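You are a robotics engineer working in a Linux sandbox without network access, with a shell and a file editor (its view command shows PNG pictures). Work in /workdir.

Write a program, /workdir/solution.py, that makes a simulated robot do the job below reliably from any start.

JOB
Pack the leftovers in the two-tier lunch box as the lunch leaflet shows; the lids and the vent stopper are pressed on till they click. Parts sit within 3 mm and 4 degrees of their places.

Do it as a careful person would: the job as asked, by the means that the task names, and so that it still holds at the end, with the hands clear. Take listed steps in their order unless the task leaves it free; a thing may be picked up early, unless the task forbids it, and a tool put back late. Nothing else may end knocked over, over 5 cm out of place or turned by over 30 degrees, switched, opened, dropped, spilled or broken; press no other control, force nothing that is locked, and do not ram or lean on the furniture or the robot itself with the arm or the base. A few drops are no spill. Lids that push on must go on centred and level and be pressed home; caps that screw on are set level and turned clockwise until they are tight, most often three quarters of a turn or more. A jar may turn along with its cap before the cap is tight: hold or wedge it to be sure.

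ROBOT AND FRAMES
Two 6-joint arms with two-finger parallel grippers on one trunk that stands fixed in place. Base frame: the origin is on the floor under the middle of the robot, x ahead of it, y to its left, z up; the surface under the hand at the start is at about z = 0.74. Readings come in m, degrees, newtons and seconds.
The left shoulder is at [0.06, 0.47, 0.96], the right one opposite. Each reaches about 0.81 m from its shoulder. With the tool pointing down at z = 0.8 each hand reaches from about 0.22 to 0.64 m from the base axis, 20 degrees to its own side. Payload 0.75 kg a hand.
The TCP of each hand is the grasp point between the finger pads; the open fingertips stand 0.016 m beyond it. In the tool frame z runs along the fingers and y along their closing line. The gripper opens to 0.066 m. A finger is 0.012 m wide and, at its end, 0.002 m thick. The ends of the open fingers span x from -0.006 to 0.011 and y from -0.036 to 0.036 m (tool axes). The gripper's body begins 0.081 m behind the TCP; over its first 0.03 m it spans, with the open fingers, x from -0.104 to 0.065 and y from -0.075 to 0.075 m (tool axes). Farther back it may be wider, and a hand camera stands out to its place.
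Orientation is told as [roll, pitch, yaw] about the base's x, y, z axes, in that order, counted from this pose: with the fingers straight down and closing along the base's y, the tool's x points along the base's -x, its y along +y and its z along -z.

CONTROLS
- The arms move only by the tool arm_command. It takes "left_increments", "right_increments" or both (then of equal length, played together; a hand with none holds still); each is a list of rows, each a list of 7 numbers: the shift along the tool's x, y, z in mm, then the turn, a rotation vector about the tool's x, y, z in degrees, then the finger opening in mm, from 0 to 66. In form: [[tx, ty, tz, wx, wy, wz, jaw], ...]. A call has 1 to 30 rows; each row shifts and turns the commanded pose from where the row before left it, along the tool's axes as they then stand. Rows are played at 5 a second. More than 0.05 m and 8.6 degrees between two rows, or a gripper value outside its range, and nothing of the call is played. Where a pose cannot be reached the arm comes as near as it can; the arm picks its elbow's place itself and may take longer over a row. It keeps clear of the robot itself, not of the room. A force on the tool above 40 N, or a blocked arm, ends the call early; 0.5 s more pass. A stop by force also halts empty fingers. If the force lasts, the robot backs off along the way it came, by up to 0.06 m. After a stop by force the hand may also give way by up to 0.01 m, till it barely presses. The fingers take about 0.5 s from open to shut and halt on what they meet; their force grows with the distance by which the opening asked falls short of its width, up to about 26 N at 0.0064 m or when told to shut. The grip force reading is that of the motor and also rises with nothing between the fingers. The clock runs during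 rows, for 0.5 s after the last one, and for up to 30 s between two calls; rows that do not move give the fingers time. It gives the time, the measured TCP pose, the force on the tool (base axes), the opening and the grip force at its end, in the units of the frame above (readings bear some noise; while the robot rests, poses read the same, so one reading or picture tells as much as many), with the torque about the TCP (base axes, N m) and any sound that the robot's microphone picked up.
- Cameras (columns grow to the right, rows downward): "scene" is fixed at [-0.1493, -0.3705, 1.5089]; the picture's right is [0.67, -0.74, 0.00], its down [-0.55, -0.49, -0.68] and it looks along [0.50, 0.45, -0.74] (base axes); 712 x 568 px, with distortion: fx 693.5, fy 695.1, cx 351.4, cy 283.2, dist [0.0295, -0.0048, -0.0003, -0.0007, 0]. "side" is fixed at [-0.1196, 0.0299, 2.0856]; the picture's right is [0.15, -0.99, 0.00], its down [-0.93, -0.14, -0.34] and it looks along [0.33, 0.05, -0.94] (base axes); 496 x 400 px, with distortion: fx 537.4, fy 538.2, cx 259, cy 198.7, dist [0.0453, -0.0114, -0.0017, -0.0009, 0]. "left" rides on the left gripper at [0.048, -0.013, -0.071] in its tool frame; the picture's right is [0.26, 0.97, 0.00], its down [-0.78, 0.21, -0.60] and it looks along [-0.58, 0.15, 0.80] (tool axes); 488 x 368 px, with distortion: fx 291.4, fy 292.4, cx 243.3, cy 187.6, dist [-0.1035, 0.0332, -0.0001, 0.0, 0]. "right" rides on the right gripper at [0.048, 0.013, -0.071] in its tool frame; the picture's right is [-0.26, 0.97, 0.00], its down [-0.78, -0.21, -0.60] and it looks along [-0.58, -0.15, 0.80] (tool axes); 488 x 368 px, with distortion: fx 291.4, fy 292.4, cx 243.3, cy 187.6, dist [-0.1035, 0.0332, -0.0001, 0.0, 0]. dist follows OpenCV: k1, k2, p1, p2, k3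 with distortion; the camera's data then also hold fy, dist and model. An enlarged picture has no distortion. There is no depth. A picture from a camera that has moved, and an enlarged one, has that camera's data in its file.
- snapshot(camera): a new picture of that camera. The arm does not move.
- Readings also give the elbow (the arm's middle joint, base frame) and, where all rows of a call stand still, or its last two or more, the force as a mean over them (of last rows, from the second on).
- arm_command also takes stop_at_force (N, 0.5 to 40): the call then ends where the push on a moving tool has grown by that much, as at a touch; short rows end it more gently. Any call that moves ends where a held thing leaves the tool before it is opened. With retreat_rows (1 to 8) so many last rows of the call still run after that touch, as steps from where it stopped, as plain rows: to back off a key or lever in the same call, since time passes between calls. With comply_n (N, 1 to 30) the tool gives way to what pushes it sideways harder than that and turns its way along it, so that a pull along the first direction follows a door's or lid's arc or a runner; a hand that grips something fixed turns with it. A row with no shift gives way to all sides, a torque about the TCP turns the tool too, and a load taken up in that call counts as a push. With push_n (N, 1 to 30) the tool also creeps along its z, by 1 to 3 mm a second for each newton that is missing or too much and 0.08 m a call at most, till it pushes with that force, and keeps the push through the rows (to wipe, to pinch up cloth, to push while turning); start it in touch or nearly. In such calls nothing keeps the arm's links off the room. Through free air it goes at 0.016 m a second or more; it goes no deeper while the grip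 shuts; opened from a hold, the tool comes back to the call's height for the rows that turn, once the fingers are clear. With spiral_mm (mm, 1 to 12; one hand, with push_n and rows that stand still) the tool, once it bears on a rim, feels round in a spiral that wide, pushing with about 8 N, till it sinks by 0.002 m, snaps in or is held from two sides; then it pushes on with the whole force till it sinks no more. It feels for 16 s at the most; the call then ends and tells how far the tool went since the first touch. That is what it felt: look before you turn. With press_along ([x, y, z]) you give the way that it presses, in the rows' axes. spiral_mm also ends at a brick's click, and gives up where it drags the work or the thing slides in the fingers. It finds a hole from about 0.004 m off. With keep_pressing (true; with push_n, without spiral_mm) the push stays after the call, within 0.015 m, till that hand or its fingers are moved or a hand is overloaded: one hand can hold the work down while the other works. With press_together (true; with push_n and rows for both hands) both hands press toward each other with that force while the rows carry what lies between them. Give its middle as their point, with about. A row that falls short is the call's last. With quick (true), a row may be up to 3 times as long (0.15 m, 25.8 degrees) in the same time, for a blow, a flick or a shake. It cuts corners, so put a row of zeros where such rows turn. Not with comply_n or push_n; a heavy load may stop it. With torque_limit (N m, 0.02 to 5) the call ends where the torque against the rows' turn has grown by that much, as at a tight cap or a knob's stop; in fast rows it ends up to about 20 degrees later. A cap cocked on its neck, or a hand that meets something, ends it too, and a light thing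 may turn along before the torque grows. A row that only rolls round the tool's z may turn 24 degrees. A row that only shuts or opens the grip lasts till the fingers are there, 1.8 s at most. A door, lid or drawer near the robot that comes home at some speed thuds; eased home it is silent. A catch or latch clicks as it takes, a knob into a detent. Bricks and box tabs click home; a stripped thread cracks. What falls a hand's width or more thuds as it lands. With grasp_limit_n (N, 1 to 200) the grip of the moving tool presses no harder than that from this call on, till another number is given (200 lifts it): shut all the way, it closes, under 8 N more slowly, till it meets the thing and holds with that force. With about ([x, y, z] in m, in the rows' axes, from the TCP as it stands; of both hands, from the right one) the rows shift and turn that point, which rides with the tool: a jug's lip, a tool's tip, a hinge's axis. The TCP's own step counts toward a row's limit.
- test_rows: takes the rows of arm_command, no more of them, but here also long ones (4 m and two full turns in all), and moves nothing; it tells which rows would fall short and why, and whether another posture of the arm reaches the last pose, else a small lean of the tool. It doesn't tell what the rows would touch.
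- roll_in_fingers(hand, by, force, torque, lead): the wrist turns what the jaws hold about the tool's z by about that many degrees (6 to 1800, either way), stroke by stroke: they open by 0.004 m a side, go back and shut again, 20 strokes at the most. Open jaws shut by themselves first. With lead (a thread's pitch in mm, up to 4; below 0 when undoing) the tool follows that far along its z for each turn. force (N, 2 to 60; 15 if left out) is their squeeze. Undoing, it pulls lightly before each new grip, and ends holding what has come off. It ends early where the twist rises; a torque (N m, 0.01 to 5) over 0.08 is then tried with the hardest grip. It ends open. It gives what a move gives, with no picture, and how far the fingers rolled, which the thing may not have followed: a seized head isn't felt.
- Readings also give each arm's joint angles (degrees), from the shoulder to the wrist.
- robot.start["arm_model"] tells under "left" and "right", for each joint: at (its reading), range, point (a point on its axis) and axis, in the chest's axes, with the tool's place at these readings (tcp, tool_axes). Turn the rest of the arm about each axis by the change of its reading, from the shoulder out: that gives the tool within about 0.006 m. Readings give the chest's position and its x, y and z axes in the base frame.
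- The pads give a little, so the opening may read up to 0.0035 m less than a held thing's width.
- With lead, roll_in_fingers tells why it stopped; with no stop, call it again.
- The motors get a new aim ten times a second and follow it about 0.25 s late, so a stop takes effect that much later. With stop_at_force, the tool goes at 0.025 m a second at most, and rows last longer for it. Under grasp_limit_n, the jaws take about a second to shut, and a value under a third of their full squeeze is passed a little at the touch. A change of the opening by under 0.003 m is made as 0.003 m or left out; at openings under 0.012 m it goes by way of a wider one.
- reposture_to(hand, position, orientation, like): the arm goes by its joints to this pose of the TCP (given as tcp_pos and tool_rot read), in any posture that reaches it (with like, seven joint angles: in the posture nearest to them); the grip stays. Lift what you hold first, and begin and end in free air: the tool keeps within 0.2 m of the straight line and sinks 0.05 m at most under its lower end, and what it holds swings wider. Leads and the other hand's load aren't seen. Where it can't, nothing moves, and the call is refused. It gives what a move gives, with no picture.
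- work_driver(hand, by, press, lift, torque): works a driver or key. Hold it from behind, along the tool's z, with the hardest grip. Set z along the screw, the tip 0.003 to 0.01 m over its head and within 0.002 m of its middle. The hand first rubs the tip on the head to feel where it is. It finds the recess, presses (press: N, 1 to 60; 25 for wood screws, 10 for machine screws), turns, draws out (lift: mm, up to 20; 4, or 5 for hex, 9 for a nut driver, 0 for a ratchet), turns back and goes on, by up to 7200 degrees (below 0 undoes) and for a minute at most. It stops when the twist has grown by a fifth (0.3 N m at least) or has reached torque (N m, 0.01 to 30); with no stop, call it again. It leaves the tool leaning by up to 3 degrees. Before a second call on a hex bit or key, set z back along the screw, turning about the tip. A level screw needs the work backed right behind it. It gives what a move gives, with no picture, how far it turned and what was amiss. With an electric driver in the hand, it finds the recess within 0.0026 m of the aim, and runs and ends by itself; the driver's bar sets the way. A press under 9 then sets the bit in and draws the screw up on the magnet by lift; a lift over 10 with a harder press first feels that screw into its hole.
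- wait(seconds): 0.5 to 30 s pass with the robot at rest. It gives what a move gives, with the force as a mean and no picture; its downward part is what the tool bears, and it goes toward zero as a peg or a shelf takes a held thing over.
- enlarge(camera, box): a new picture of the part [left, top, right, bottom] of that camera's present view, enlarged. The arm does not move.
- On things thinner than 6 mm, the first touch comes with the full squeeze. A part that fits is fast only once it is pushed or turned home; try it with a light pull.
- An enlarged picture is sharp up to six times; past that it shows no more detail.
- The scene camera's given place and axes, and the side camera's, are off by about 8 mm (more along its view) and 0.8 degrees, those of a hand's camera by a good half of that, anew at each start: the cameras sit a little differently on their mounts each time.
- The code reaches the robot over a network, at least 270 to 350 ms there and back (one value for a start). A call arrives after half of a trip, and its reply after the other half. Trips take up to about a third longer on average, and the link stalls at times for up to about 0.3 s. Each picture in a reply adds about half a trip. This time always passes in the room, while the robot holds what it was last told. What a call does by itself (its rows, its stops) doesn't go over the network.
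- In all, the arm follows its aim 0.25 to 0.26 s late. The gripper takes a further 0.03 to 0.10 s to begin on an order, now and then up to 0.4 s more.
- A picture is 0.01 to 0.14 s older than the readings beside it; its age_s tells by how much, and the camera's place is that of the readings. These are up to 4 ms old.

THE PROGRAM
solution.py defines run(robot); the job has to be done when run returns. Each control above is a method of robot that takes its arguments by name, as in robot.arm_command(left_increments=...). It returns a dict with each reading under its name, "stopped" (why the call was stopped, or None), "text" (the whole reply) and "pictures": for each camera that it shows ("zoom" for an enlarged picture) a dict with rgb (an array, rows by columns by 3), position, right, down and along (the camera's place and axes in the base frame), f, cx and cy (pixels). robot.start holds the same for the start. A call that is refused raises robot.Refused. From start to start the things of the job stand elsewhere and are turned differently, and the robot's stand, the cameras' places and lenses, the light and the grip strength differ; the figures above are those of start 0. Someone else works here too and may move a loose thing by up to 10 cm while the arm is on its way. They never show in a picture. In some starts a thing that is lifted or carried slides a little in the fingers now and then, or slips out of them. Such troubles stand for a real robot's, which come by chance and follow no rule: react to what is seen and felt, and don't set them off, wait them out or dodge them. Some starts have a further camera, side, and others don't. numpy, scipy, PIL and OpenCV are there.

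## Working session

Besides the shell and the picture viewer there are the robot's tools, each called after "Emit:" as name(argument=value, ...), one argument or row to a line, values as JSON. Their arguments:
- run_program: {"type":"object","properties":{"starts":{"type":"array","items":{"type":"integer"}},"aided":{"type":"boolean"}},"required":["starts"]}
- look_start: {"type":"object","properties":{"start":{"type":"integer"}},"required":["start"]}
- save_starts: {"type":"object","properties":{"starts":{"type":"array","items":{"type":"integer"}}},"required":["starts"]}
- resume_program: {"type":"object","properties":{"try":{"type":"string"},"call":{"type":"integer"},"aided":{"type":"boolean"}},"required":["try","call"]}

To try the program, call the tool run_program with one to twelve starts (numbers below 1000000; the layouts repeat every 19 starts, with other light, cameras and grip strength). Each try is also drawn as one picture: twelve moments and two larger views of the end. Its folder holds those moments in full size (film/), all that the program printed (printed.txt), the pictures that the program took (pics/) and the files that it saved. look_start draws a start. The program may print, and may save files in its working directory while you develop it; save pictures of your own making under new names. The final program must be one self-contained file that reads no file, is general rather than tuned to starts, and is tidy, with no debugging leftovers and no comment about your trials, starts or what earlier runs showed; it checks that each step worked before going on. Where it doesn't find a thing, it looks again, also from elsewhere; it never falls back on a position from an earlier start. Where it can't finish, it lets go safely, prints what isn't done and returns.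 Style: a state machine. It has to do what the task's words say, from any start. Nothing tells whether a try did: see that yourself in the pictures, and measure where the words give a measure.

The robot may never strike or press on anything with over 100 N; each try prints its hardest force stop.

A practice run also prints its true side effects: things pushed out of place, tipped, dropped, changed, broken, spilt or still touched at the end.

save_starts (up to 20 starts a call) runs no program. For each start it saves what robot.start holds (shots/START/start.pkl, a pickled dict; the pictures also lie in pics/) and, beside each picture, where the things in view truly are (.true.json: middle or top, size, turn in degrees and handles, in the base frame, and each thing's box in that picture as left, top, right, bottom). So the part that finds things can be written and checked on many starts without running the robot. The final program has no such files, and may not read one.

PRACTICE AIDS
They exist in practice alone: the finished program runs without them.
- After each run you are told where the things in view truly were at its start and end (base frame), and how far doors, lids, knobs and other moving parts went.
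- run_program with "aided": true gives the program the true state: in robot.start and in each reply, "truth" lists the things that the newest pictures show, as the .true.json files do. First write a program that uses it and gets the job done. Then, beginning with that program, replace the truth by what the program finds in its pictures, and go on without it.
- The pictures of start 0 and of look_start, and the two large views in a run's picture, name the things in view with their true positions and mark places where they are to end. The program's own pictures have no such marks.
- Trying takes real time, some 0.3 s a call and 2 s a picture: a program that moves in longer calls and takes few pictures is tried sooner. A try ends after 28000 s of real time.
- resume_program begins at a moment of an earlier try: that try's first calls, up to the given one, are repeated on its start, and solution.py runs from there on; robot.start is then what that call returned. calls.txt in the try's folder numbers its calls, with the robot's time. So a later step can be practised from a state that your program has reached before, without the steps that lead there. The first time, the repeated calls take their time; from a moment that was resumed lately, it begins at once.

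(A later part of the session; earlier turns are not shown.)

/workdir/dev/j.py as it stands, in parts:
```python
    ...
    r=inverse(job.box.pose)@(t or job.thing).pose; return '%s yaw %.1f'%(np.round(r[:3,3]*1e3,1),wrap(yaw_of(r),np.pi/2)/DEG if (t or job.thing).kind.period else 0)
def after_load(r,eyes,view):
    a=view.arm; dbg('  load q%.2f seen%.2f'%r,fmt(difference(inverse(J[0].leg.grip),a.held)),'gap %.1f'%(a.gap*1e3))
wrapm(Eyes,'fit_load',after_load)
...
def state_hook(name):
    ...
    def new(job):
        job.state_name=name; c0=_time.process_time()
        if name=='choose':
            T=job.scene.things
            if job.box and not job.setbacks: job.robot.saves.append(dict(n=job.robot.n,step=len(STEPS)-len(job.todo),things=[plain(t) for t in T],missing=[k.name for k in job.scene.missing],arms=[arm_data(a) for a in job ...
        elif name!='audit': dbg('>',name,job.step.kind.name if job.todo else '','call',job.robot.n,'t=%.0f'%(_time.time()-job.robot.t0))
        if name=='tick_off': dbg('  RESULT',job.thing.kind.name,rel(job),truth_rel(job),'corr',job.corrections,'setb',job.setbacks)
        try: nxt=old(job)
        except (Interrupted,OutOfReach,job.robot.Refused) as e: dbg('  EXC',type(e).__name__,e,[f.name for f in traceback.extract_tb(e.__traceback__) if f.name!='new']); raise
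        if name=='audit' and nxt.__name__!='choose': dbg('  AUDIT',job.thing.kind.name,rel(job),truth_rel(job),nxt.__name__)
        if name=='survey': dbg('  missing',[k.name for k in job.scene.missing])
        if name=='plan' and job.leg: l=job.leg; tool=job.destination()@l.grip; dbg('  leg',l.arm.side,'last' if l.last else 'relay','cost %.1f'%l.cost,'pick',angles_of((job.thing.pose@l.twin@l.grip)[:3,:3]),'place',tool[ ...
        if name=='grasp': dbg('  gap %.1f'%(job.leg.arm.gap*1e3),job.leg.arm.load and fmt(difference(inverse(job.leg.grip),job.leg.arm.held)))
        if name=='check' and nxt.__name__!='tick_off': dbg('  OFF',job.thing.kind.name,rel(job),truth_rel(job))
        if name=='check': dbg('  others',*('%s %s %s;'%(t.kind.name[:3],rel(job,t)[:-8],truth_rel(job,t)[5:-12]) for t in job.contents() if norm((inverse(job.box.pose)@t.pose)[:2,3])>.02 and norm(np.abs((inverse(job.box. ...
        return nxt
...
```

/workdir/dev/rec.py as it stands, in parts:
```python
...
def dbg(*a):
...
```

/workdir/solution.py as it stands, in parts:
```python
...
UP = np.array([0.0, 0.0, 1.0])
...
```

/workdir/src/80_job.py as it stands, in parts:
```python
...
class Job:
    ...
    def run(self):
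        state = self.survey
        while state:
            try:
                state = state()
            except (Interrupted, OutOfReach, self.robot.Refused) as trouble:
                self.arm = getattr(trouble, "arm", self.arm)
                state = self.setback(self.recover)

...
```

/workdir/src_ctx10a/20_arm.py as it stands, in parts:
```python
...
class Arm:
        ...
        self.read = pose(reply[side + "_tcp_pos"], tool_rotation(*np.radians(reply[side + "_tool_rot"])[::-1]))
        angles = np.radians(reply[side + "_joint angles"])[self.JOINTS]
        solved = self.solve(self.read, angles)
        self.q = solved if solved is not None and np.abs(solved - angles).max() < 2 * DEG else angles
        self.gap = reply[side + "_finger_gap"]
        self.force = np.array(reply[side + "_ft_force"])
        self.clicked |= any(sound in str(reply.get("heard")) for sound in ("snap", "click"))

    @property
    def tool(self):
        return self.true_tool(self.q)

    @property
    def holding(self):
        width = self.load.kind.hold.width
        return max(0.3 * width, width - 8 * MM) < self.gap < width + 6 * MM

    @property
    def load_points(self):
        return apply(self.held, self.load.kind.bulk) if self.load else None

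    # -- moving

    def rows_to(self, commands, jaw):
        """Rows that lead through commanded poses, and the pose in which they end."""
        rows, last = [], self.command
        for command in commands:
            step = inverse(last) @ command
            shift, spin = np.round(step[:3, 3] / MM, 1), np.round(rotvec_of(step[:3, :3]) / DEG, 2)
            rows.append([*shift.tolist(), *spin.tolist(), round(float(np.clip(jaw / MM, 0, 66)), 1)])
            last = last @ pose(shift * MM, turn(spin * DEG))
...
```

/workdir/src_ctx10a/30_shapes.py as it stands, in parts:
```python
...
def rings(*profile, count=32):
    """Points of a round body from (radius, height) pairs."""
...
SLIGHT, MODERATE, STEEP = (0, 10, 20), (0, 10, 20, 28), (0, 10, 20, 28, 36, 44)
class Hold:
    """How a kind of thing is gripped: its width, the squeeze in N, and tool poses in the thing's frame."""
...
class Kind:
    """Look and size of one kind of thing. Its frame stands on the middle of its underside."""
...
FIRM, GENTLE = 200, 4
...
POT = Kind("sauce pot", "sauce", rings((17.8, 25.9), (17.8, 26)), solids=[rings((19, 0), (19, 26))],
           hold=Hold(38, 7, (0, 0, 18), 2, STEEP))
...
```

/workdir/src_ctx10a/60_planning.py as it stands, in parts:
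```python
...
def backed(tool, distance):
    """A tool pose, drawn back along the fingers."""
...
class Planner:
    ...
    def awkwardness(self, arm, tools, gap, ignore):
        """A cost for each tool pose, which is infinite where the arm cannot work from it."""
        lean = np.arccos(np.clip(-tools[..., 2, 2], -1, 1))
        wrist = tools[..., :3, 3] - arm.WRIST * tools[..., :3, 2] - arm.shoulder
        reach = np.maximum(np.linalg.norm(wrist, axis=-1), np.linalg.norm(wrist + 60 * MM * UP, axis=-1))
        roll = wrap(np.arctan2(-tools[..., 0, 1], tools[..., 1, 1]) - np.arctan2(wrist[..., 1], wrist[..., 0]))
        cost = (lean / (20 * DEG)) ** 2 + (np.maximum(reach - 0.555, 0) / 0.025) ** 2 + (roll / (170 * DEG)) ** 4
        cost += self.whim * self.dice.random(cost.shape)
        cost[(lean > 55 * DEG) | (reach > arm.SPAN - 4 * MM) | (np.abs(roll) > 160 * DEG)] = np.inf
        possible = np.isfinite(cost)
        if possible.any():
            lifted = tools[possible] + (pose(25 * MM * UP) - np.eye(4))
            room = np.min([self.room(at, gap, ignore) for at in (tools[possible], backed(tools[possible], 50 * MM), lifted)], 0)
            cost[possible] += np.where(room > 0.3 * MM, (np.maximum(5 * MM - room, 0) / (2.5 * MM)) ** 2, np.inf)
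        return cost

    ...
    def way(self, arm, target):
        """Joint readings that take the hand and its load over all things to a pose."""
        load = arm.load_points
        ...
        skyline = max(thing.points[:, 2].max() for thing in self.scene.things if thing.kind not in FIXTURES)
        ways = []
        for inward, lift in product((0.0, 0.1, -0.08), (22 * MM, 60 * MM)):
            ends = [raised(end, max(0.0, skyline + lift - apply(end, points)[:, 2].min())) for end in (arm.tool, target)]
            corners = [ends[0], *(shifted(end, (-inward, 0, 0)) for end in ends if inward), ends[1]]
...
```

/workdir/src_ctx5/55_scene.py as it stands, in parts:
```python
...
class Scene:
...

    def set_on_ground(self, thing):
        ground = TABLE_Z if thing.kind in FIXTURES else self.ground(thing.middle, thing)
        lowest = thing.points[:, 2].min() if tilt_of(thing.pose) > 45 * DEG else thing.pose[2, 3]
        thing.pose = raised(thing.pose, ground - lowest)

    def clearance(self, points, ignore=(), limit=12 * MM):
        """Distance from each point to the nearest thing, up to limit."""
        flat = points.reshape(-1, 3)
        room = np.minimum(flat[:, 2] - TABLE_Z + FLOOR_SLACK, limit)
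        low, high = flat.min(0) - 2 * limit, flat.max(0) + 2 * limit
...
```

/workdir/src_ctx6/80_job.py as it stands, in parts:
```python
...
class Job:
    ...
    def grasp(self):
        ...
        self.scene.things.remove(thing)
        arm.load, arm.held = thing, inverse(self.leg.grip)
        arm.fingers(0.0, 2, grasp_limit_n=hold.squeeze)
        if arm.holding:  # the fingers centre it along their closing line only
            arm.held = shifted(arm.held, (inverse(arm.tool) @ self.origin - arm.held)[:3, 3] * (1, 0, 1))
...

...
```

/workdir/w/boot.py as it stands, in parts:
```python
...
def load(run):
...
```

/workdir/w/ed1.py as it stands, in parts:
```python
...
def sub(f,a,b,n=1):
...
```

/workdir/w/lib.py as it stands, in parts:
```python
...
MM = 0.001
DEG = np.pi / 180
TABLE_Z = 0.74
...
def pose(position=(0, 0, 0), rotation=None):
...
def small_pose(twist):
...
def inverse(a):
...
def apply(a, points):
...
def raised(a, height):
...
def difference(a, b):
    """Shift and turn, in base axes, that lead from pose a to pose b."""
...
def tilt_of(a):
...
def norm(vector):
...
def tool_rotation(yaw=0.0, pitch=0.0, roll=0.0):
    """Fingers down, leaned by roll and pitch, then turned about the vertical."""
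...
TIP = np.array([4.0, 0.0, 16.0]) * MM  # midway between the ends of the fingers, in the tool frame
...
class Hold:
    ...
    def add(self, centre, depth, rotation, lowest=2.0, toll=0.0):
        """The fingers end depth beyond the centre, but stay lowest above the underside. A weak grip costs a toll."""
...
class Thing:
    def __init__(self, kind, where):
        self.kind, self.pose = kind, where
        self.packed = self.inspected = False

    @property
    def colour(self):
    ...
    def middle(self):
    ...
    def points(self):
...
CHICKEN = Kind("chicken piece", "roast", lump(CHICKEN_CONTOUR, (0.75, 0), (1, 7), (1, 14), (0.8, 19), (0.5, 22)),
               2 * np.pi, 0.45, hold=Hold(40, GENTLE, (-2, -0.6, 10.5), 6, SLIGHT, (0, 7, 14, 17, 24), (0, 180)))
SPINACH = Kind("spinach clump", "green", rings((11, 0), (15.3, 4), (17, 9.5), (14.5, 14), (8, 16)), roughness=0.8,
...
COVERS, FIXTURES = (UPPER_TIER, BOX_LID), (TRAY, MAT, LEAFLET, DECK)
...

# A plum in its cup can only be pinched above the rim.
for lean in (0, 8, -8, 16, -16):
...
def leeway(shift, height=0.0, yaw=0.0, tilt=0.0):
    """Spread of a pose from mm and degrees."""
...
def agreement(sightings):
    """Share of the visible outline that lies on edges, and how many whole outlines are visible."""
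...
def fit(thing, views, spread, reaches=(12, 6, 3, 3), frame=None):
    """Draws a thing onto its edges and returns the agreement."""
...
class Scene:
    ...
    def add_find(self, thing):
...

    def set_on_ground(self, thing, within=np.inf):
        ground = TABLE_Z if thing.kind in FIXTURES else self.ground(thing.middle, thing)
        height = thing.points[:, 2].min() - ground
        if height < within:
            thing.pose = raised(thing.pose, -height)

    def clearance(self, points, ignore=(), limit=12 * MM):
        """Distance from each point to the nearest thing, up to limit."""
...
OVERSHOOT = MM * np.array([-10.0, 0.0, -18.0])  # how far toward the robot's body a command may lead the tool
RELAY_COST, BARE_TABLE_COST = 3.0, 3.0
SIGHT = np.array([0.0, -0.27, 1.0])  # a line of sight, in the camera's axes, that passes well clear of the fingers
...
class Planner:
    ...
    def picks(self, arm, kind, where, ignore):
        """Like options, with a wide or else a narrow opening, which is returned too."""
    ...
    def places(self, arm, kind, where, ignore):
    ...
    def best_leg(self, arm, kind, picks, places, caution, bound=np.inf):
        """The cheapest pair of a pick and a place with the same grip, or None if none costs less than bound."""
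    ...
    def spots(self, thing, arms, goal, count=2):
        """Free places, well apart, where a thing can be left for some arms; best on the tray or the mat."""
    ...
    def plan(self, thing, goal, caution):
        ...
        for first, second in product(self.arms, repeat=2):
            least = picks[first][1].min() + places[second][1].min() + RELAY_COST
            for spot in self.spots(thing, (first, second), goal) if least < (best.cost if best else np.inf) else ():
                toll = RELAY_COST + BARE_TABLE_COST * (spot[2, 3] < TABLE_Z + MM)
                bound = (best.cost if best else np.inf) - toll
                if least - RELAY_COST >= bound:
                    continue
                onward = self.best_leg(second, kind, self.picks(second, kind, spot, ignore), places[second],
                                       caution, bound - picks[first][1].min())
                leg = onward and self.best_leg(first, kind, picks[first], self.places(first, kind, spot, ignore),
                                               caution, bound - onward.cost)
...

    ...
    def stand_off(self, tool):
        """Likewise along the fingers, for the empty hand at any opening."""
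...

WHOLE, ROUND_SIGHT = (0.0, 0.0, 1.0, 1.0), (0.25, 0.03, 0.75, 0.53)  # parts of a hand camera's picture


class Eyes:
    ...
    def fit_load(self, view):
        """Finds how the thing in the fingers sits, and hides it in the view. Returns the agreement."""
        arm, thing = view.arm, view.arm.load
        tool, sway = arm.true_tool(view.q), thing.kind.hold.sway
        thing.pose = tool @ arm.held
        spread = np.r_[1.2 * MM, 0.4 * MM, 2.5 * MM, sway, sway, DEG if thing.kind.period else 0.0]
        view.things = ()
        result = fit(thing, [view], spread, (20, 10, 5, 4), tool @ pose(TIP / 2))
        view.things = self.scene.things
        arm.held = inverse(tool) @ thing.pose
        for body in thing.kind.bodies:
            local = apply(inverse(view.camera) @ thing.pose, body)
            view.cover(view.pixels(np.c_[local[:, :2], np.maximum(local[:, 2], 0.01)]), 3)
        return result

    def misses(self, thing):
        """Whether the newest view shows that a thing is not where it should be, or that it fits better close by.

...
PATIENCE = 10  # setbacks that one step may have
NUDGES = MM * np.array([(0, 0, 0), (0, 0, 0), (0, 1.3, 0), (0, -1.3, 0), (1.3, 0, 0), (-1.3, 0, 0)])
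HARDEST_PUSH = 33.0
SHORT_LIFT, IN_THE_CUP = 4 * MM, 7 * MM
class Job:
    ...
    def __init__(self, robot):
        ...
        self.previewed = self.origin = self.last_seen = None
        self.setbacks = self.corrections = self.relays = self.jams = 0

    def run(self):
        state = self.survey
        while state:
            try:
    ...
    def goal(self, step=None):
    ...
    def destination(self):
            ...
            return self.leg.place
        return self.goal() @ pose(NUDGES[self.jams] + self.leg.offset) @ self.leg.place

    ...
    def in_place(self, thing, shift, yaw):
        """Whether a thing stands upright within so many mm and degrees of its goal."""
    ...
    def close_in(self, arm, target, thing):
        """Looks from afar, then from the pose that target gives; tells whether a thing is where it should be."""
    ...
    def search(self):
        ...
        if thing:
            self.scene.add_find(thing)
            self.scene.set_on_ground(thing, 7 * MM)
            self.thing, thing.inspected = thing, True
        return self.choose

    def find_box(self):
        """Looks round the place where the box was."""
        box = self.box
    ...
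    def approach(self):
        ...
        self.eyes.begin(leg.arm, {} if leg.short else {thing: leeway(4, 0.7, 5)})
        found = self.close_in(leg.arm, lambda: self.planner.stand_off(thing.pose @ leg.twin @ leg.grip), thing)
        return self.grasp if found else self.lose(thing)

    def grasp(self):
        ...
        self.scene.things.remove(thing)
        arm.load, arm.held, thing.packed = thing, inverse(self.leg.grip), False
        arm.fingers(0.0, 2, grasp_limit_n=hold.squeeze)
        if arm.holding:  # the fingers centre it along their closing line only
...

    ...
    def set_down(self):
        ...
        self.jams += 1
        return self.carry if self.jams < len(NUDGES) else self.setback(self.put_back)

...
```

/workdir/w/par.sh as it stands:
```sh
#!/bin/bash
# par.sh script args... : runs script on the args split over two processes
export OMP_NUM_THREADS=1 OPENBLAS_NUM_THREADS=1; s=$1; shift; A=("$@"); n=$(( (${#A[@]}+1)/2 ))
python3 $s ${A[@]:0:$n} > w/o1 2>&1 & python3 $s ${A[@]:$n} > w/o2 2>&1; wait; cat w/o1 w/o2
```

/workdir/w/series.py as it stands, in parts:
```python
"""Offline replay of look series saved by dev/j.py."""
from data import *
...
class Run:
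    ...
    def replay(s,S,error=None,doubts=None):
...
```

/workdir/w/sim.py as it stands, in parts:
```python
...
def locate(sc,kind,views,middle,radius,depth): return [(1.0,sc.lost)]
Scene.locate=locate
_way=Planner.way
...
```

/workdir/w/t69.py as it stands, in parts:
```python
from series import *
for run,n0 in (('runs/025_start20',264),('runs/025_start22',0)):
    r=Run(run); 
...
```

View /workdir/w/a.png

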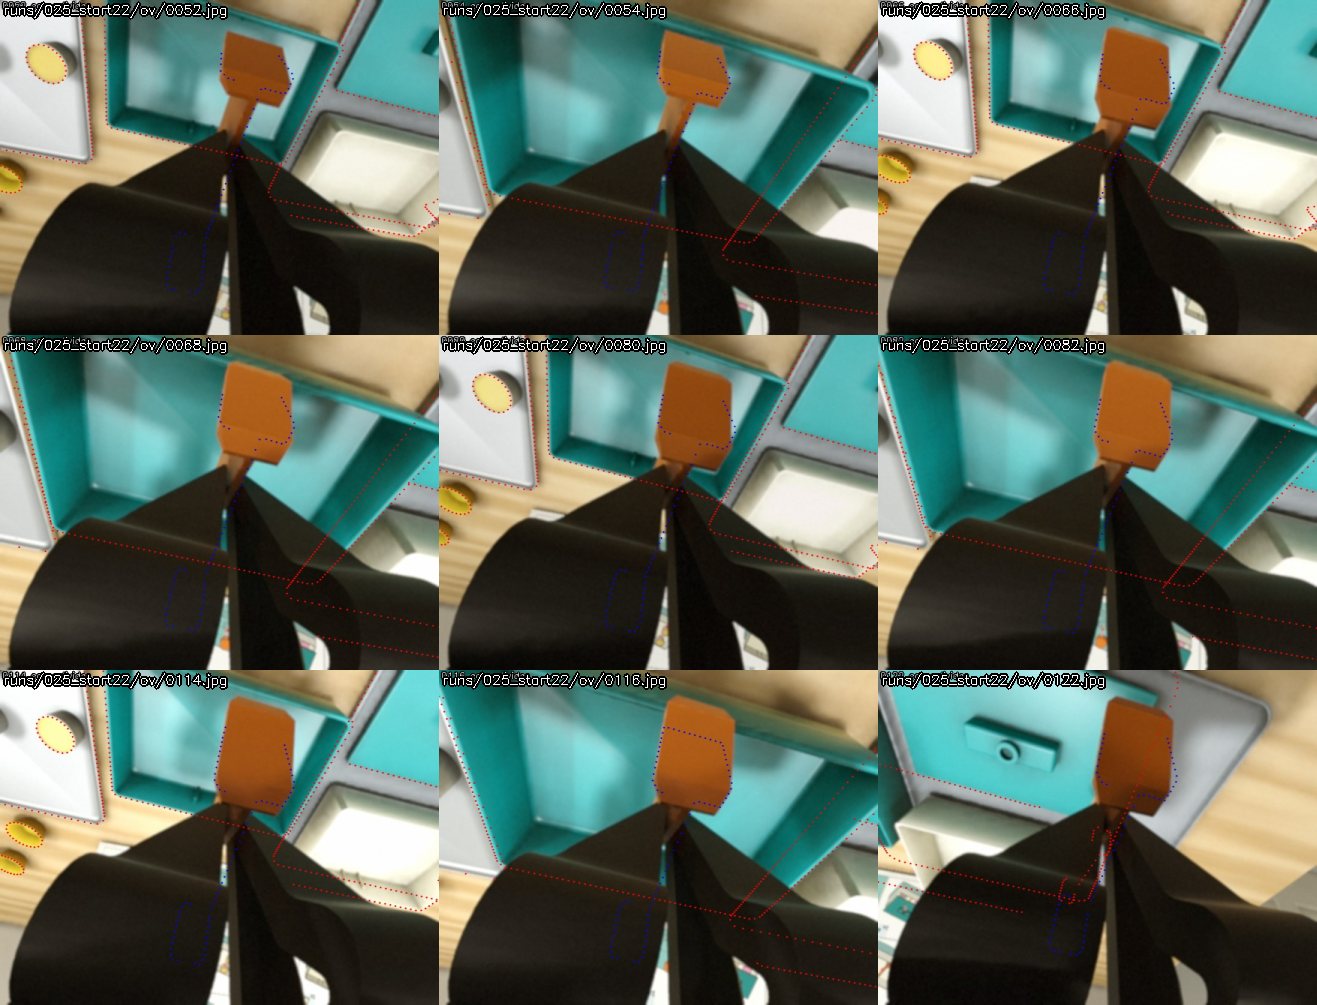

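```bash
cd /workdir/w && cat > ed2.py <<'E'
from ed1 import sub
# 1 nan bound
sub('60_planning.py','''            least = picks[first][1].min() + places[second][1].min() + RELAY_COST
            for spot in self.spots(thing, (first, second), goal) if least < (best.cost if best else np.inf) else ():
                toll = RELAY_COST + BARE_TABLE_COST * (spot[2, 3] < TABLE_Z + MM)
                bound = (best.cost if best else np.inf) - toll
                if least - RELAY_COST >= bound:
                    continue
                onward = self.best_leg(second, kind, self.picks(second, kind, spot, ignore), places[second],
                                       caution, bound - picks[first][1].min())
''','''            pick, place = picks[first][1].min(), places[second][1].min()
            if pick + place + RELAY_COST >= (best.cost if best else np.inf):
                continue
            for spot in self.spots(thing, (first, second), goal):
                toll = RELAY_COST + BARE_TABLE_COST * (spot[2, 3] < TABLE_Z + MM)
                bound = (best.cost if best else np.inf) - toll
                if pick + place >= bound:
                    continue
                onward = self.best_leg(second, kind, self.picks(second, kind, spot, ignore), places[second],
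                                       caution, bound - pick)
''')
sub('60_planning.py','RELAY_COST, BARE_TABLE_COST = 3.0, 3.0','RELAY_COST, BARE_TABLE_COST = 3.0, 6.0')
# 2 chicken grips
sub('30_shapes.py','(0, 7, 14, 17, 24), (0, 180)))','(0, 7, 14, 17), (0, 180)))')
sub('30_shapes.py','''# A plum in its cup''','''# Close to a wall or to the robot's body, a chicken piece is only just held by fingers that lean farther over.
for angles in product((0, 180), (0, 10, -10), (20, -20)):
    CHICKEN.hold.add((-2, -0.6, 10.5), 6, tool_rotation(*np.radians(angles)), 0.8, toll=4.0)

# A plum in its cup''')
# 4 search level
sub('55_scene.py','''    def set_on_ground(self, thing, within=np.inf):
        ground = TABLE_Z if thing.kind in FIXTURES else self.ground(thing.middle, thing)
        height = thing.points[:, 2].min() - ground
        if height < within:
            thing.pose = raised(thing.pose, -height)
''','''    def set_on_ground(self, thing):
        ground = TABLE_Z if thing.kind in FIXTURES else self.ground(thing.middle, thing)
        thing.pose = raised(thing.pose, ground - thing.points[:, 2].min())

    def borne(self, thing):
        """Whether another thing lies between a thing's middle and the ground."""
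        foot = np.r_[thing.middle[:2], self.ground(thing.middle, thing)]
        return self.clearance(np.linspace(foot, thing.middle, 30), [thing]).min() < 0
''')
sub('80_job.py','''            self.scene.add_find(thing)
            self.scene.set_on_ground(thing, 7 * MM)
            self.thing, thing.inspected = thing, True
''','''            self.scene.add_find(thing)
            if not self.scene.borne(thing):
                self.scene.set_on_ground(thing)
                fit(thing, self.eyes.views, leeway(4, 0, 5), (8, 4, 3))
            self.thing, thing.inspected = thing, True
            thing.elusive = self.setbacks > 0 and norm((thing.middle - self.last_seen)[:2]) < 5 * MM
''')
sub('30_shapes.py','''        self.packed = self.inspected = False
''','''        self.packed = self.inspected = False
        self.elusive = False  # it was missed from close by, but found in its place from farther off
''')
sub('80_job.py','''        found = self.close_in(leg.arm, lambda: self.planner.stand_off(thing.pose @ leg.twin @ leg.grip), thing)
''','''        found = self.close_in(leg.arm, lambda: self.planner.stand_off(thing.pose @ leg.twin @ leg.grip),
                              None if thing.elusive else thing)
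''')
sub('80_job.py','''        arm.load, arm.held, thing.packed = thing, inverse(self.leg.grip), False
''','''        arm.load, arm.held = thing, inverse(self.leg.grip)
        thing.packed = thing.elusive = False
''')
# 3 failed or awkward correction
sub('80_job.py','''        self.jams = 0
        if leg is None:
''','''        self.jams = 0
        if self.corrections and (leg is None or leg.cost > AWKWARD) and self.in_place(thing, 2.3, 3.2):
            return self.tick_off
        if leg is None:
''')
# 6 jams
sub('80_job.py','''NUDGES = MM * np.array([(0, 0, 0), (0, 0, 0), (0, 1.3, 0), (0, -1.3, 0), (1.3, 0, 0), (-1.3, 0, 0)])
''','''AWKWARD = 7.0  # the cost of a leg from which on it is not worth a slight correction
''')
sub('80_job.py','self.goal() @ pose(NUDGES[self.jams] + self.leg.offset)','self.goal() @ pose(self.leg.offset)')
sub('80_job.py','self.jams < len(NUDGES)','self.jams < 3')
sub('70_eyes.py','''        thing.pose = tool @ arm.held
        spread = np.r_[1.2 * MM, 0.4 * MM, 2.5 * MM, sway, sway, DEG if thing.kind.period else 0.0]
        view.things = ()
        result = fit(thing, [view], spread, (20, 10, 5, 4), tool @ pose(TIP / 2))
        view.things = self.scene.things
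''','''        spread = np.r_[1.2 * MM, 0.4 * MM, 2.5 * MM, sway, sway, DEG if thing.kind.period else 0.0]
        pads, trials = tool @ pose(TIP / 2), []
        view.things = ()
        for swing in SWINGS:
            thing.pose = pads @ small_pose(np.r_[0, 0, 0, 0, swing, 0]) @ inverse(pads) @ tool @ arm.held
            quality, seen = fit(thing, [view], spread, (20, 10, 5, 4), pads)
            trials.append((quality - 0.15 * bool(swing), thing.pose))
            if not swing and (quality > 0.7 or seen < 0.1 or not sway):
                break
        thing.pose = max(trials, key=lambda trial: trial[0])[1]
        view.things = self.scene.things
''')
sub('70_eyes.py','''        """Finds how the thing in the fingers sits, and hides it in the view. Returns the agreement."""''','''        """Finds how the thing in the fingers sits, and hides it in the view. A long thing may have swung round."""''')
sub('70_eyes.py','''        return result

''','''
''')
sub('70_eyes.py','''# parts of a hand camera's picture
''','''# parts of a hand camera's picture
SWINGS = np.radians([0, 6, -6, 12, -12, 18, -18, 24, -24, 30, -30])
''')
E
python3 ed2.py && cd .. && python3 - <<'E'
s=open('dev/j.py').read()
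s=s.replace("a=view.arm; dbg('  load q%.2f seen%.2f'%r,","a=view.arm; dbg('  load q%.2f seen%.2f'%LASTFIT[0],")
s=s.replace("def after_load(","LASTFIT=[(0,0)]\n_fit=fit\ndef fit(*a,**k):\n    r=_fit(*a,**k); LASTFIT[0]=r; return r\ndef after_load(")
open('dev/j.py','w').write(s)
E
./build.sh && cat > w/t70.py <<'E'
from series import *
import lib,time
_fit=lib.fit; Q=[]
def f2(*a,**k): r=_fit(*a,**k); Q.append('%.2f'%r[0]); return r
lib.fit=f2
r=Run('runs/025_start22'); held=None
for S in r.series:
    if S['state']=='carry' and S['n']<130:
        if held is None: held0=held=S['load'][1]
        S=dict(S,load=(S['load'][0],held if len(sys.argv)>1 else held0)); t0=time.time()
        for e,l in r.replay(S):
            held=e.arm.held; d=difference(held0,held); u=min((u for u in l['truth'] if u['name']=='divider'),key=lambda u:norm(u['centre']-e.arm.load.middle))
            print(l['n'],np.round(d[:3]*1e3,1),np.round(d[3:]/DEG,1),'est tilt %.0f'%(tilt_of(e.arm.load.pose)/DEG),np.round(e.arm.load.middle*1e3),'true',u['tilt'],u['centre'],*Q,'%.1fs'%(time.time()-t0)); Q.clear()
E
python3 w/t70.py; python3 w/t70.py 1
```

```text
52 [5.1 0.2 7.7] [-0.6 12.9  0.1] est tilt 13 [404. 143. 927.] true 15 [0.402, 0.141, 0.923] 0.48 0.75 0.44 0.97 0.31 0.91 0.41 0.22 0.44 0.17 0.52 0.3s
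54 [5.2 0.3 9.5] [-0.9 13.3  0.5] est tilt 12 [405. 142. 818.] true 13 [0.402, 0.14, 0.817] 1.00 0.5s
66 [12.1  0.3 10.5] [-0.7 24.7  0.2] est tilt 22 [395. 144. 925.] true 25 [0.392, 0.142, 0.921] 0.34 0.42 0.26 0.60 0.15 0.86 0.22 0.98 0.25 0.96 0.04 0.3s
68 [12.1  0.2 12.2] [-0.8 25.2  0.7] est tilt 22 [399. 140. 810.] true 25 [0.396, 0.139, 0.808] 1.00 0.5s
80 [16.2  0.1 12.7] [-0.3 30.2  0.1] est tilt 27 [392. 147. 917.] true 27 [0.39, 0.145, 0.916] 0.39 0.37 0.26 0.51 0.24 0.77 0.25 0.91 0.19 0.97 0.00 0.3s
82 [16.  -0.  14.1] [-0.2 30.4  0.5] est tilt 26 [397. 143. 804.] true 26 [0.394, 0.142, 0.804] 1.00 0.5s
91 [16.   0.2 11.9] [-0.5 30.6  0.2] est tilt 25 [389. 145. 918.] true 27 [0.387, 0.143, 0.915] 0.39 0.42 0.37 0.54 0.23 0.69 0.29 0.90 0.19 1.00 0.04 0.3s
93 [15.9  0.1 13.3] [-0.5 30.8  0.6] est tilt 25 [395. 138. 804.] true 27 [0.392, 0.137, 0.803] 1.00 0.5s
101 [15.9  0.2 11.7] [-0.5 30.6  0.2] est tilt 24 [386. 148. 914.] true 26 [0.384, 0.146, 0.91] 0.39 0.49 0.35 0.52 0.23 0.69 0.25 0.89 0.28 1.00 0.00 0.3s
103 [15.9  0.1 13.2] [-0.5 30.9  0.6] est tilt 24 [397. 141. 803.] true 26 [0.394, 0.139, 0.801] 0.98 0.5s
114 [15.7  0.3 10.8] [-0.7 31.   0.3] est tilt 24 [381. 148. 914.] true 27 [0.377, 0.146, 0.909] 0.44 0.46 0.37 0.52 0.25 0.62 0.24 0.87 0.15 1.00 0.04 0.3s
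116 [15.8  0.4 12.4] [-0.9 31.5  0.7] est tilt 24 [393. 141. 804.] true 27 [0.389, 0.139, 0.801] 1.00 0.5s
122 [15.7  0.4 10.7] [-0.9 31.1  0.4] est tilt 22 [298. 519. 864.] true 27 [0.294, 0.517, 0.859] 0.44 0.46 0.33 0.51 0.27 0.63 0.19 0.84 0.00 0.98 0.04 0.2s
127 [-3.3  0.1 -1.5] [-0.9  0.8  1. ] est tilt 9 [303. 519. 879.] true 3 [0.298, 0.517, 0.871] 0.97 0.1s
129 [0.2 0.2 3.9] [-0.9  6.5  0.9] est tilt 4 [326. 513. 773.] true 2 [0.326, 0.513, 0.773] 0.63 1.00 0.64 0.98 0.35 0.56 0.27 0.36 0.28 0.34 0.30 0.3s
52 [5.1 0.2 7.7] [-0.6 12.9  0.1] est tilt 13 [404. 143. 927.] true 15 [0.402, 0.141, 0.923] 0.48 0.75 0.44 0.97 0.31 0.91 0.41 0.22 0.44 0.17 0.52 0.2s
54 [5.2 0.3 9.5] [-0.9 13.3  0.5] est tilt 12 [405. 142. 818.] true 13 [0.402, 0.14, 0.817] 1.00 0.4s
66 [12.3  0.4 13.3] [-1.1 25.7  1. ] est tilt 23 [396. 144. 922.] true 25 [0.392, 0.142, 0.921] 0.65 0.97 0.49 1.00 0.39 0.96 0.35 0.71 0.24 0.44 0.20 0.2s
68 [12.4  0.1 14.1] [-0.8 25.9  1.1] est tilt 23 [399. 140. 808.] true 25 [0.396, 0.139, 0.808] 1.00 0.4s
80 [12.2  0.3 13.4] [-1.2 26.7  1.3] est tilt 23 [395. 147. 917.] true 27 [0.39, 0.145, 0.916] 1.00 0.1s
82 [12.6  0.3 13.8] [-1.2 27.2  1.4] est tilt 23 [399. 143. 805.] true 26 [0.394, 0.142, 0.804] 1.00 0.3s
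91 [12.7  0.4 13.5] [-1.4 27.9  1.5] est tilt 23 [392. 145. 917.] true 27 [0.387, 0.143, 0.915] 1.00 0.1s
93 [13.1  0.3 13.7] [-1.3 28.4  1.6] est tilt 23 [398. 138. 805.] true 27 [0.392, 0.137, 0.803] 1.00 0.3s
101 [13.4  0.3 13.8] [-1.3 28.9  1.6] est tilt 23 [388. 147. 912.] true 26 [0.384, 0.146, 0.91] 1.00 0.1s
103 [13.8  0.1 14.2] [-1.1 29.3  1.6] est tilt 22 [399. 140. 802.] true 26 [0.394, 0.139, 0.801] 1.00 0.3s
114 [13.7  0.2 13.5] [-1.3 30.   1.7] est tilt 23 [382. 148. 912.] true 27 [0.377, 0.146, 0.909] 1.00 0.1s
116 [14.3  0.2 13.9] [-1.3 30.5  1.7] est tilt 22 [394. 140. 803.] true 27 [0.389, 0.139, 0.801] 1.00 0.3s
122 [14.6  0.2 13.9] [-1.3 31.   1.8] est tilt 22 [299. 518. 861.] true 27 [0.294, 0.517, 0.859] 1.00 0.1s
127 [0.3 0.3 6.5] [-1.4  6.7  1.6] est tilt 3 [303. 519. 871.] true 3 [0.298, 0.517, 0.871] 0.34 0.32 0.39 0.32 0.50 0.30 0.93 0.25 1.00 0.26 1.00 0.2s
129 [0.1 0.5 6. ] [-1.5  6.8  1.4] est tilt 4 [326. 512. 771.] true 2 [0.326, 0.513, 0.773] 1.00 0.3s
```

```bash
cd /workdir/w && cat > ed2.py <<'E'
from ed1 import sub
sub('70_eyes.py','(quality > 0.7 or seen < 0.1 or not sway)','(quality > 0.7 or arm.overhang < 15 * MM)')
sub('70_eyes.py','''            quality, seen = fit(thing, [view], spread, (20, 10, 5, 4), pads)
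''','''            quality, _ = fit(thing, [view], spread, (20, 10, 5, 4), pads)
''')
sub('20_arm.py','''    # -- moving
''','''    @property
    def overhang(self):
        """The lever by which the load's weight tries to swing it round between the pads."""
        return abs((apply(self.held, self.load.kind.middle) - TIP)[0]) if self.load else 0.0

    # -- moving
''')
sub('60_planning.py','''        ways = []
        for inward, lift in product((0.0, 0.1, -0.08), (22 * MM, 60 * MM)):
''','''        ways = []
        for inward, lift in product((0.0, 0.1, -0.08), (22 * MM + 0.8 * arm.overhang, 60 * MM)):
''')
E
python3 ed2.py && cd .. && ./build.sh && time w/par.sh w/sim.py runs/013_start{0,2,3,4,7,9,11,12,16,18} runs/018_start{1,13,17,18}
```

```text
Traceback (most recent call last):
  File "/workdir/w/sim.py", line 67, in <module>
    try: nxt=state()
             ~~~~~^^
  File "/workdir/w/lib.py", line 1775, in search
    fit(thing, self.eyes.views, leeway(4, 0, 5), (8, 4, 3))
    ~~~^^^^^^^^^^^^^^^^^^^^^^^^^^^^^^^^^^^^^^^^^^^^^^^^^^^^
  File "/workdir/w/lib.py", line 930, in fit
    sightings = [Sighting(view, thing, reach) for view in views]
                 ~~~~~~~~^^^^^^^^^^^^^^^^^^^^
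  File "/workdir/w/lib.py", line 801, in __init__
    points, pixels, normals = outline(view, thing)
                              ~~~~~~~^^^^^^^^^^^^^
  File "/workdir/w/lib.py", line 722, in outline
    local = apply(inverse(view.camera) @ where, points)
                          ^^^^^^^^^^^
AttributeError: 'NoneType' object has no attribute 'camera'
Traceback (most recent call last):
  File "/workdir/w/sim.py", line 67, in <module>
    try: nxt=state()
             ~~~~~^^
  File "/workdir/w/lib.py", line 1775, in search
    fit(thing, self.eyes.views, leeway(4, 0, 5), (8, 4, 3))
    ~~~^^^^^^^^^^^^^^^^^^^^^^^^^^^^^^^^^^^^^^^^^^^^^^^^^^^^
  File "/workdir/w/lib.py", line 930, in fit
    sightings = [Sighting(view, thing, reach) for view in views]
                 ~~~~~~~~^^^^^^^^^^^^^^^^^^^^
  File "/workdir/w/lib.py", line 801, in __init__
    points, pixels, normals = outline(view, thing)
                              ~~~~~~~^^^^^^^^^^^^^
  File "/workdir/w/lib.py", line 722, in outline
    local = apply(inverse(view.camera) @ where, points)
                          ^^^^^^^^^^^
AttributeError: 'NoneType' object has no attribute 'camera'
real	0m32.662s
user	0m48.374s
sys	0m0.406s
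```

```bash
cd /workdir && sed -i 's/^Scene.locate=locate/Scene.locate=locate; lib.fit=lambda *a,**k:(1,1)/' w/sim.py && time w/par.sh w/sim.py runs/013_start{0,2,3,4,7,9,11,12,16,18} runs/018_start{1,13,17,18}
```

```text
The lunch box is packed.
013_start0 35s calls 885 looks 215 tests 240 rows 4617 l0/0°div r8/17°>l3/14°chi r7/17°>l2/17°chi l0/7°spi l2/21°spi r3/0°>l0/0°ric r3/0°>l0/0°ric l0/0°upp l0/0°div r3/0°>l0/0°sau r3/0°>l0/0°sau r4/10°>l0/0°pot clo r4/10°>l0/0°pot clo r4/10°>l0/0°flu r5/10°>l0/0°flu r3/0°>l0/0°plu r3/0°>l0/0°plu l0/0°lid r4/10°>l0/0°ven 
The lunch box is packed.
013_start2 27s calls 793 looks 195 tests 139 rows 4469 l0/0°div r8/14°>l4/17°chi r8/14°>l3/20°chi l1/12°spi r4/0°>l1/12°spi r3/12°ric r1/0°ric l0/0°upp l13/38°>l0/0°div r4/0°>l1/10°sau r4/0°>l1/10°sau r5/0°>l2/0°pot clo r5/0°>l2/0°pot clo r4/20°flu r1/10°flu r3/10°plu r1/10°plu l0/0°lid r4/20°ven 
The lunch box is packed.
013_start3 23s calls 864 looks 211 tests 45 rows 4493 l0/0°div l3/17°chi r6/0°>l2/17°chi l1/7°spi l3/21°spi r3/0°>l0/0°ric r3/0°>l0/0°ric l0/0°upp l0/0°div r4/10°>l0/0°sau r3/0°>l0/0°sau r3/0°>l0/0°pot clo r3/0°>l0/0°pot clo r7/20°>l0/0°flu r11/36°>l0/0°flu r3/0°>l0/0°plu r3/0°>l0/0°plu l0/0°lid r3/0°>l0/0°ven 
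The lunch box is packed.
013_start4 24s calls 772 looks 191 tests 114 rows 4108 l0/0°div r8/14°>l3/20°chi r8/14°>l4/20°chi l1/12°spi r4/0°>l1/12°spi r2/12°ric r1/0°ric l0/0°upp l0/0°div r4/0°>l1/10°sau r4/0°>l1/10°sau r4/0°>l1/10°pot clo r4/0°>l1/10°pot clo r3/10°flu r4/20°flu r2/10°plu r1/10°plu l0/0°lid r3/20°ven 
The lunch box is packed.
013_start7 18s calls 738 looks 187 tests 29 rows 3564 l0/0°div l3/17°chi l4/20°chi l0/7°spi l0/7°spi l2/12°ric r3/0°>l0/0°ric l0/0°upp l0/0°div l0/0°sau l2/10°sau r3/0°>l0/0°pot clo r3/0°>l0/0°pot clo l5/20°flu l5/28°flu r4/10°>l0/0°plu r3/0°>l0/0°plu l0/0°lid r3/0°>l0/0°ven 
The lunch box is packed.
013_start9 34s calls 847 looks 207 tests 270 rows 4494 l0/0°div l7/26°chi r8/17°>l3/17°chi l1/12°spi r4/0°>l1/12°spi r4/0°>l1/12°ric r4/0°>l1/12°ric l0/0°upp l0/0°div l2/20°sau r4/0°>l1/10°sau r2/20°pot clo r4/0°>l1/10°pot clo r4/0°>l1/10°flu r5/0°>l1/10°flu r4/0°>l1/10°plu r4/0°>l1/10°plu l0/0°lid r4/10°>l1/10°ven 
The lunch box is packed.
013_start11 24s calls 845 looks 207 tests 38 rows 4707 l0/0°div l4/20°chi r7/0°>l4/20°chi l4/21°spi r5/0°>l2/12°spi r5/0°>l2/20°ric r5/0°>l2/12°ric l0/0°upp l0/0°div r5/0°>l2/20°sau r5/0°>l2/20°sau r7/0°>l4/10°pot clo r7/0°>l4/10°pot clo r6/10°>l2/20°flu r7/20°>l2/10°flu r6/28°plu r4/20°plu l1/10°lid r5/0°>l2/20°ven 
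maxrss MB 288
The lunch box is packed.
013_start12 18s calls 660 looks 167 tests 52 rows 4027 l0/0°div r3/20°chi r9/17°>r3/20°chi r1/7°spi r1/7°spi r1/7°ric r2/20°ric l0/0°upp l0/0°div r0/0°sau r1/10°sau r0/0°pot clo r1/10°pot clo r1/10°flu r3/20°flu r1/10°plu r4/20°plu l1/10°lid r2/10°ven 
The lunch box is packed.
013_start16 24s calls 824 looks 203 tests 64 rows 4275 l0/0°div l2/17°chi r5/0°>l2/14°chi l0/7°spi l1/12°spi r3/0°>l0/0°ric r3/0°>l0/0°ric l0/0°upp l0/0°div l1/10°sau l3/20°sau r3/0°>l0/0°pot clo r3/0°>l0/0°pot clo r4/10°>l0/0°flu r7/28°>l0/0°flu r3/0°>l0/0°plu r3/0°>l0/0°plu l0/0°lid r3/0°>l0/0°ven 
The lunch box is packed.
013_start18 17s calls 661 looks 167 tests 57 rows 3961 l0/0°div r4/20°chi r6/0°>r3/14°chi r0/7°spi r1/7°spi r1/12°ric r3/20°ric l0/0°upp l0/0°div r0/0°sau r1/10°sau r0/0°pot clo r1/10°pot clo r1/10°flu r3/20°flu r2/10°plu r5/20°plu l0/0°lid r2/10°ven 
The lunch box is packed.
018_start1 26s calls 776 looks 191 tests 104 rows 4384 l0/0°div r9/20°>l3/17°chi r8/17°>l3/17°chi l1/12°spi r4/0°>l1/12°spi r2/12°ric r1/0°ric l0/0°upp l0/0°div r4/0°>l1/10°sau r4/0°>l1/10°sau r15/0°>l3/0°pot clo r15/0°>l3/0°pot clo r3/10°flu r1/10°flu r2/10°plu r1/10°plu l0/0°lid r4/20°ven 
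The lunch box is packed.
018_start13 35s calls 886 looks 215 tests 305 rows 4559 l0/0°div r7/14°>l2/14°chi r7/14°>l2/17°chi l0/7°spi l3/21°spi r3/0°>l0/0°ric r3/0°>l0/0°ric l0/0°upp l0/0°div r3/0°>l0/0°sau r3/0°>l0/0°sau r4/10°>l0/0°pot clo r4/10°>l0/0°pot clo r4/10°>l0/0°flu r6/20°>l0/0°flu r3/0°>l0/0°plu r3/0°>l0/0°plu l0/0°lid r4/10°>l0/0°ven 
The lunch box is packed.
018_start17 34s calls 886 looks 215 tests 258 rows 4722 l0/0°div r7/14°>l3/14°chi r7/14°>l2/17°chi l0/7°spi l2/21°spi r3/0°>l0/0°ric r3/0°>l0/0°ric l0/0°upp l0/0°div r3/0°>l0/0°sau r3/0°>l0/0°sau r3/0°>l0/0°pot clo r3/0°>l0/0°pot clo r4/10°>l0/0°flu r4/10°>l0/0°flu r3/0°>l0/0°plu r3/0°>l0/0°plu l0/0°lid r3/0°>l0/0°ven 
The lunch box is packed.
018_start18 17s calls 661 looks 167 tests 56 rows 3960 l0/0°div r4/20°chi r6/0°>r3/14°chi r0/7°spi r1/7°spi r1/12°ric r3/20°ric l0/0°upp l0/0°div r0/0°sau r1/10°sau r0/0°pot clo r1/10°pot clo r1/10°flu r3/20°flu r2/10°plu r5/20°plu l0/0°lid r2/10°ven 
maxrss MB 336
real	3m7.703s
user	5m51.723s
sys	0m0.826s
```

```bash
cd /workdir/w && cat > ed2.py <<'E'
from ed1 import sub
sub('80_job.py','''            except (Interrupted, OutOfReach, self.robot.Refused) as trouble:
''','''            except (Interrupted, OutOfReach, self.robot.Refused, ValueError, cv2.error) as trouble:
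''')
E
python3 ed2.py && cd .. && sed -i "s/except (Interrupted,OutOfReach,job.robot.Refused) as e: dbg/except Exception as e: dbg/" dev/j.py && ./build.sh && cp -r src src_ctx11a && python3 -m pyflakes solution.py 2>&1 | head; awk 'length>120' solution.py | head; head -5 runs/025_start21/calls.txt | cut -c1-250
```

```text
python3.13: No module named pyflakes
CUP = Kind("fluted cup", "yellow", rings((24.5, 22.9), (24.5, 23)), roughness=0.3, solids=[rings((17.5, 0), (24.5, 23))],
            room = np.min([self.room(at, gap, ignore) for at in (tools[possible], backed(tools[possible], 50 * MM), lifted)], 0)
            ends = [raised(end, max(0.0, skyline + lift - apply(end, points)[:, 2].min())) for end in (arm.tool, target)]
        return any(other > quality + 0.15 and norm((rival.middle - thing.middle)[:2]) > 6 * MM for other, rival in rivals)
            scene.things[:] = [other for other in scene.things if not other.packed or other.kind.floor or other is thing]
            if step is None or self.taken_up.count(step) >= 3 or thing.kind is POT:  # sauce may glare; its lid will tell
1 1.9 s reposture_to
2 3.9 s reposture_to
3 6.8 s arm_command
4 7.1 s enlarge
5 9.8 s arm_command
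```

```bash
cd /workdir/w && cat > ed2.py <<'E'
from ed1 import sub
sub('30_shapes.py','''CUP = Kind("fluted cup", "yellow", rings((24.5, 22.9), (24.5, 23)), roughness=0.3, solids=[rings((17.5, 0), (24.5, 23))],
           hold=Hold(49, GENTLE, (0, 0, 21), 6, STEEP))''','''CUP = Kind("fluted cup", "yellow", rings((24.5, 22.9), (24.5, 23)), roughness=0.3,
           solids=[rings((17.5, 0), (24.5, 23))], hold=Hold(49, GENTLE, (0, 0, 21), 6, STEEP))''')
sub('60_planning.py','''            lifted = tools[possible] + (pose(25 * MM * UP) - np.eye(4))
            room = np.min([self.room(at, gap, ignore) for at in (tools[possible], backed(tools[possible], 50 * MM), lifted)], 0)
''','''            there = tools[possible]
            stations = there, backed(there, 50 * MM), pose(25 * MM * UP) @ there
            room = np.min([self.room(station, gap, ignore) for station in stations], 0)
''')
sub('60_planning.py','''            ends = [raised(end, max(0.0, skyline + lift - apply(end, points)[:, 2].min())) for end in (arm.tool, target)]
''','''            ends = [raised(end, max(0.0, skyline + lift - apply(end, points)[:, 2].min()))
                    for end in (arm.tool, target)]
''')
sub('70_eyes.py','''        return any(other > quality + 0.15 and norm((rival.middle - thing.middle)[:2]) > 6 * MM for other, rival in rivals)
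''','''        return any(other > quality + 0.15 and norm((rival.middle - thing.middle)[:2]) > 6 * MM
                   for other, rival in rivals)
''')
sub('80_job.py','''            scene.things[:] = [other for other in scene.things if not other.packed or other.kind.floor or other is thing]
''','''            scene.things[:] = [other for other in scene.things
                               if other is thing or other.kind.floor or not other.packed]
''')
sub('80_job.py','''            if step is None or self.taken_up.count(step) >= 3 or thing.kind is POT:  # sauce may glare; its lid will tell
                continue
''','''            if step is None or self.taken_up.count(step) >= 3 or thing.kind is POT:
                continue  # an open pot may glare; it is judged once its lid is on
''')
E
python3 ed2.py && cd .. && ./build.sh && rm -r src_ctx11a && cp -r src src_ctx11a && awk 'length>120' solution.py | head; python3 w/sim.py runs/013_start12; cat src/50_survey.py
```

```text
The lunch box is packed.
013_start12 17s calls 660 looks 167 tests 52 rows 4027 l0/0°div r3/20°chi r9/17°>r3/20°chi r1/7°spi r1/7°spi r1/7°ric r2/20°ric l0/0°upp l0/0°div r0/0°sau r1/10°sau r0/0°pot clo r1/10°pot clo r1/10°flu r3/20°flu r1/10°plu r4/20°plu l1/10°lid r2/10°ven 
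maxrss MB 216


# ---------------------------------------------------------------- calibration

TABLE_MIDDLE = np.array([0.45, 0.1, TABLE_Z + 3 * MM])
TABLE_RADIUS = 0.68


def calibrate_mount(arm, pictures):
    """Finds how the camera sits on the hand from the outline of the open fingers; tells whether it fits."""
    view = View(arm, dict(pictures[-1], rgb=np.max([picture["rgb"] for picture in pictures], 0)))
    fingers = Thing(Kind("fingers", "black", [finger(arm.gap, 1), finger(arm.gap, -1)]), arm.true_tool(view.q))
    firmness = 1 / np.r_[arm.ERROR_SPREAD[10:], 0.3] ** 2
    for depth in (0, -12 * MM, 12 * MM):
        arm.error[10:] = 0, 0, depth, 0, 0, 0
        for reach in (28, 24, 16, 10, 6, 4, 3, 3):
            sighting = Sighting(view, fingers, reach)
            for _ in range(3):
                miss, world, gradient = sighting.misses()
                moved = -np.c_[gradient, np.cross(world - view.camera[:3, 3], gradient)]
                jacobian = np.c_[moved @ np.kron(np.eye(2), view.camera[:3, :3]), np.ones(len(miss))]
                weight = 0.3 / ((reach / 6) ** 2 + 0.5 * miss ** 2)
                step = -np.linalg.solve(jacobian.T @ (jacobian * weight[:, None]) + np.diag(firmness),
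                                        jacobian.T @ (weight * miss) + firmness * np.r_[arm.error[10:], sighting.swell])
                arm.error[10:] += step[:6]
                sighting.swell += step[6]
        if sighting.agreeing() > 0.57 * sighting.visible:
            arm.expected[10:] = arm.error[10:]
            arm.spread[10:] = leeway(0.2, 0.3, 0.15, 0.1)
            return True
    return False


def landmarks_in(view):
    """Sightings of the small things that cannot be mistaken, even with the camera's place in doubt."""
    found = []
    for kind in (POT_LID, PLUM, SPINACH, CUP):
        for where in patches([view], kind, np.eye(4), TABLE_MIDDLE, TABLE_RADIUS)[:3]:
            thing = Thing(kind, where)
            quality, seen = fit(thing, [view], leeway(10, 10), (8, 4, 3))
            if quality > 0.7 and seen > 0.6 and abs(thing.pose[2, 3] - TABLE_MIDDLE[2]) < 35 * MM:
                found.append(Sighting(view, thing, 3))
    return found


def rough_calibration(views):
    """Calibrates the arms view by view, matching the landmarks of each with those seen before."""
    beliefs, sightings = {}, []
    for view in views:
        fresh = landmarks_in(view)
        for s in fresh:
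            ray = s.thing.pose[:3, 3] - view.camera[:3, 3]
            s.thing.pose = shifted(s.thing.pose, ray * (TABLE_MIDDLE[2] - s.thing.pose[2, 3]) / ray[2])
        pairs = [(s, thing, (thing.pose - s.thing.pose)[:2, 3]) for s in fresh for thing in beliefs
                 if thing.kind is s.thing.kind and norm((thing.pose - s.thing.pose)[:2, 3]) < 55 * MM]
        votes = [[(s, thing) for s, thing, other in pairs if norm(other - shift) < 18 * MM]
                 for shift in sorted((pair[2] for pair in pairs), key=norm)]
        for s, thing in max(votes, key=len, default=[]):
            s.thing = thing
        for s in fresh:
            beliefs.setdefault(s.thing, Belief([s.thing], leeway(100, 2)))
        sightings += fresh
        for blur in (20, 5, 1.5):
            adjust(sightings, list(beliefs.values()), {s.view.arm for s in sightings}, blur, 2)
    return sightings
```

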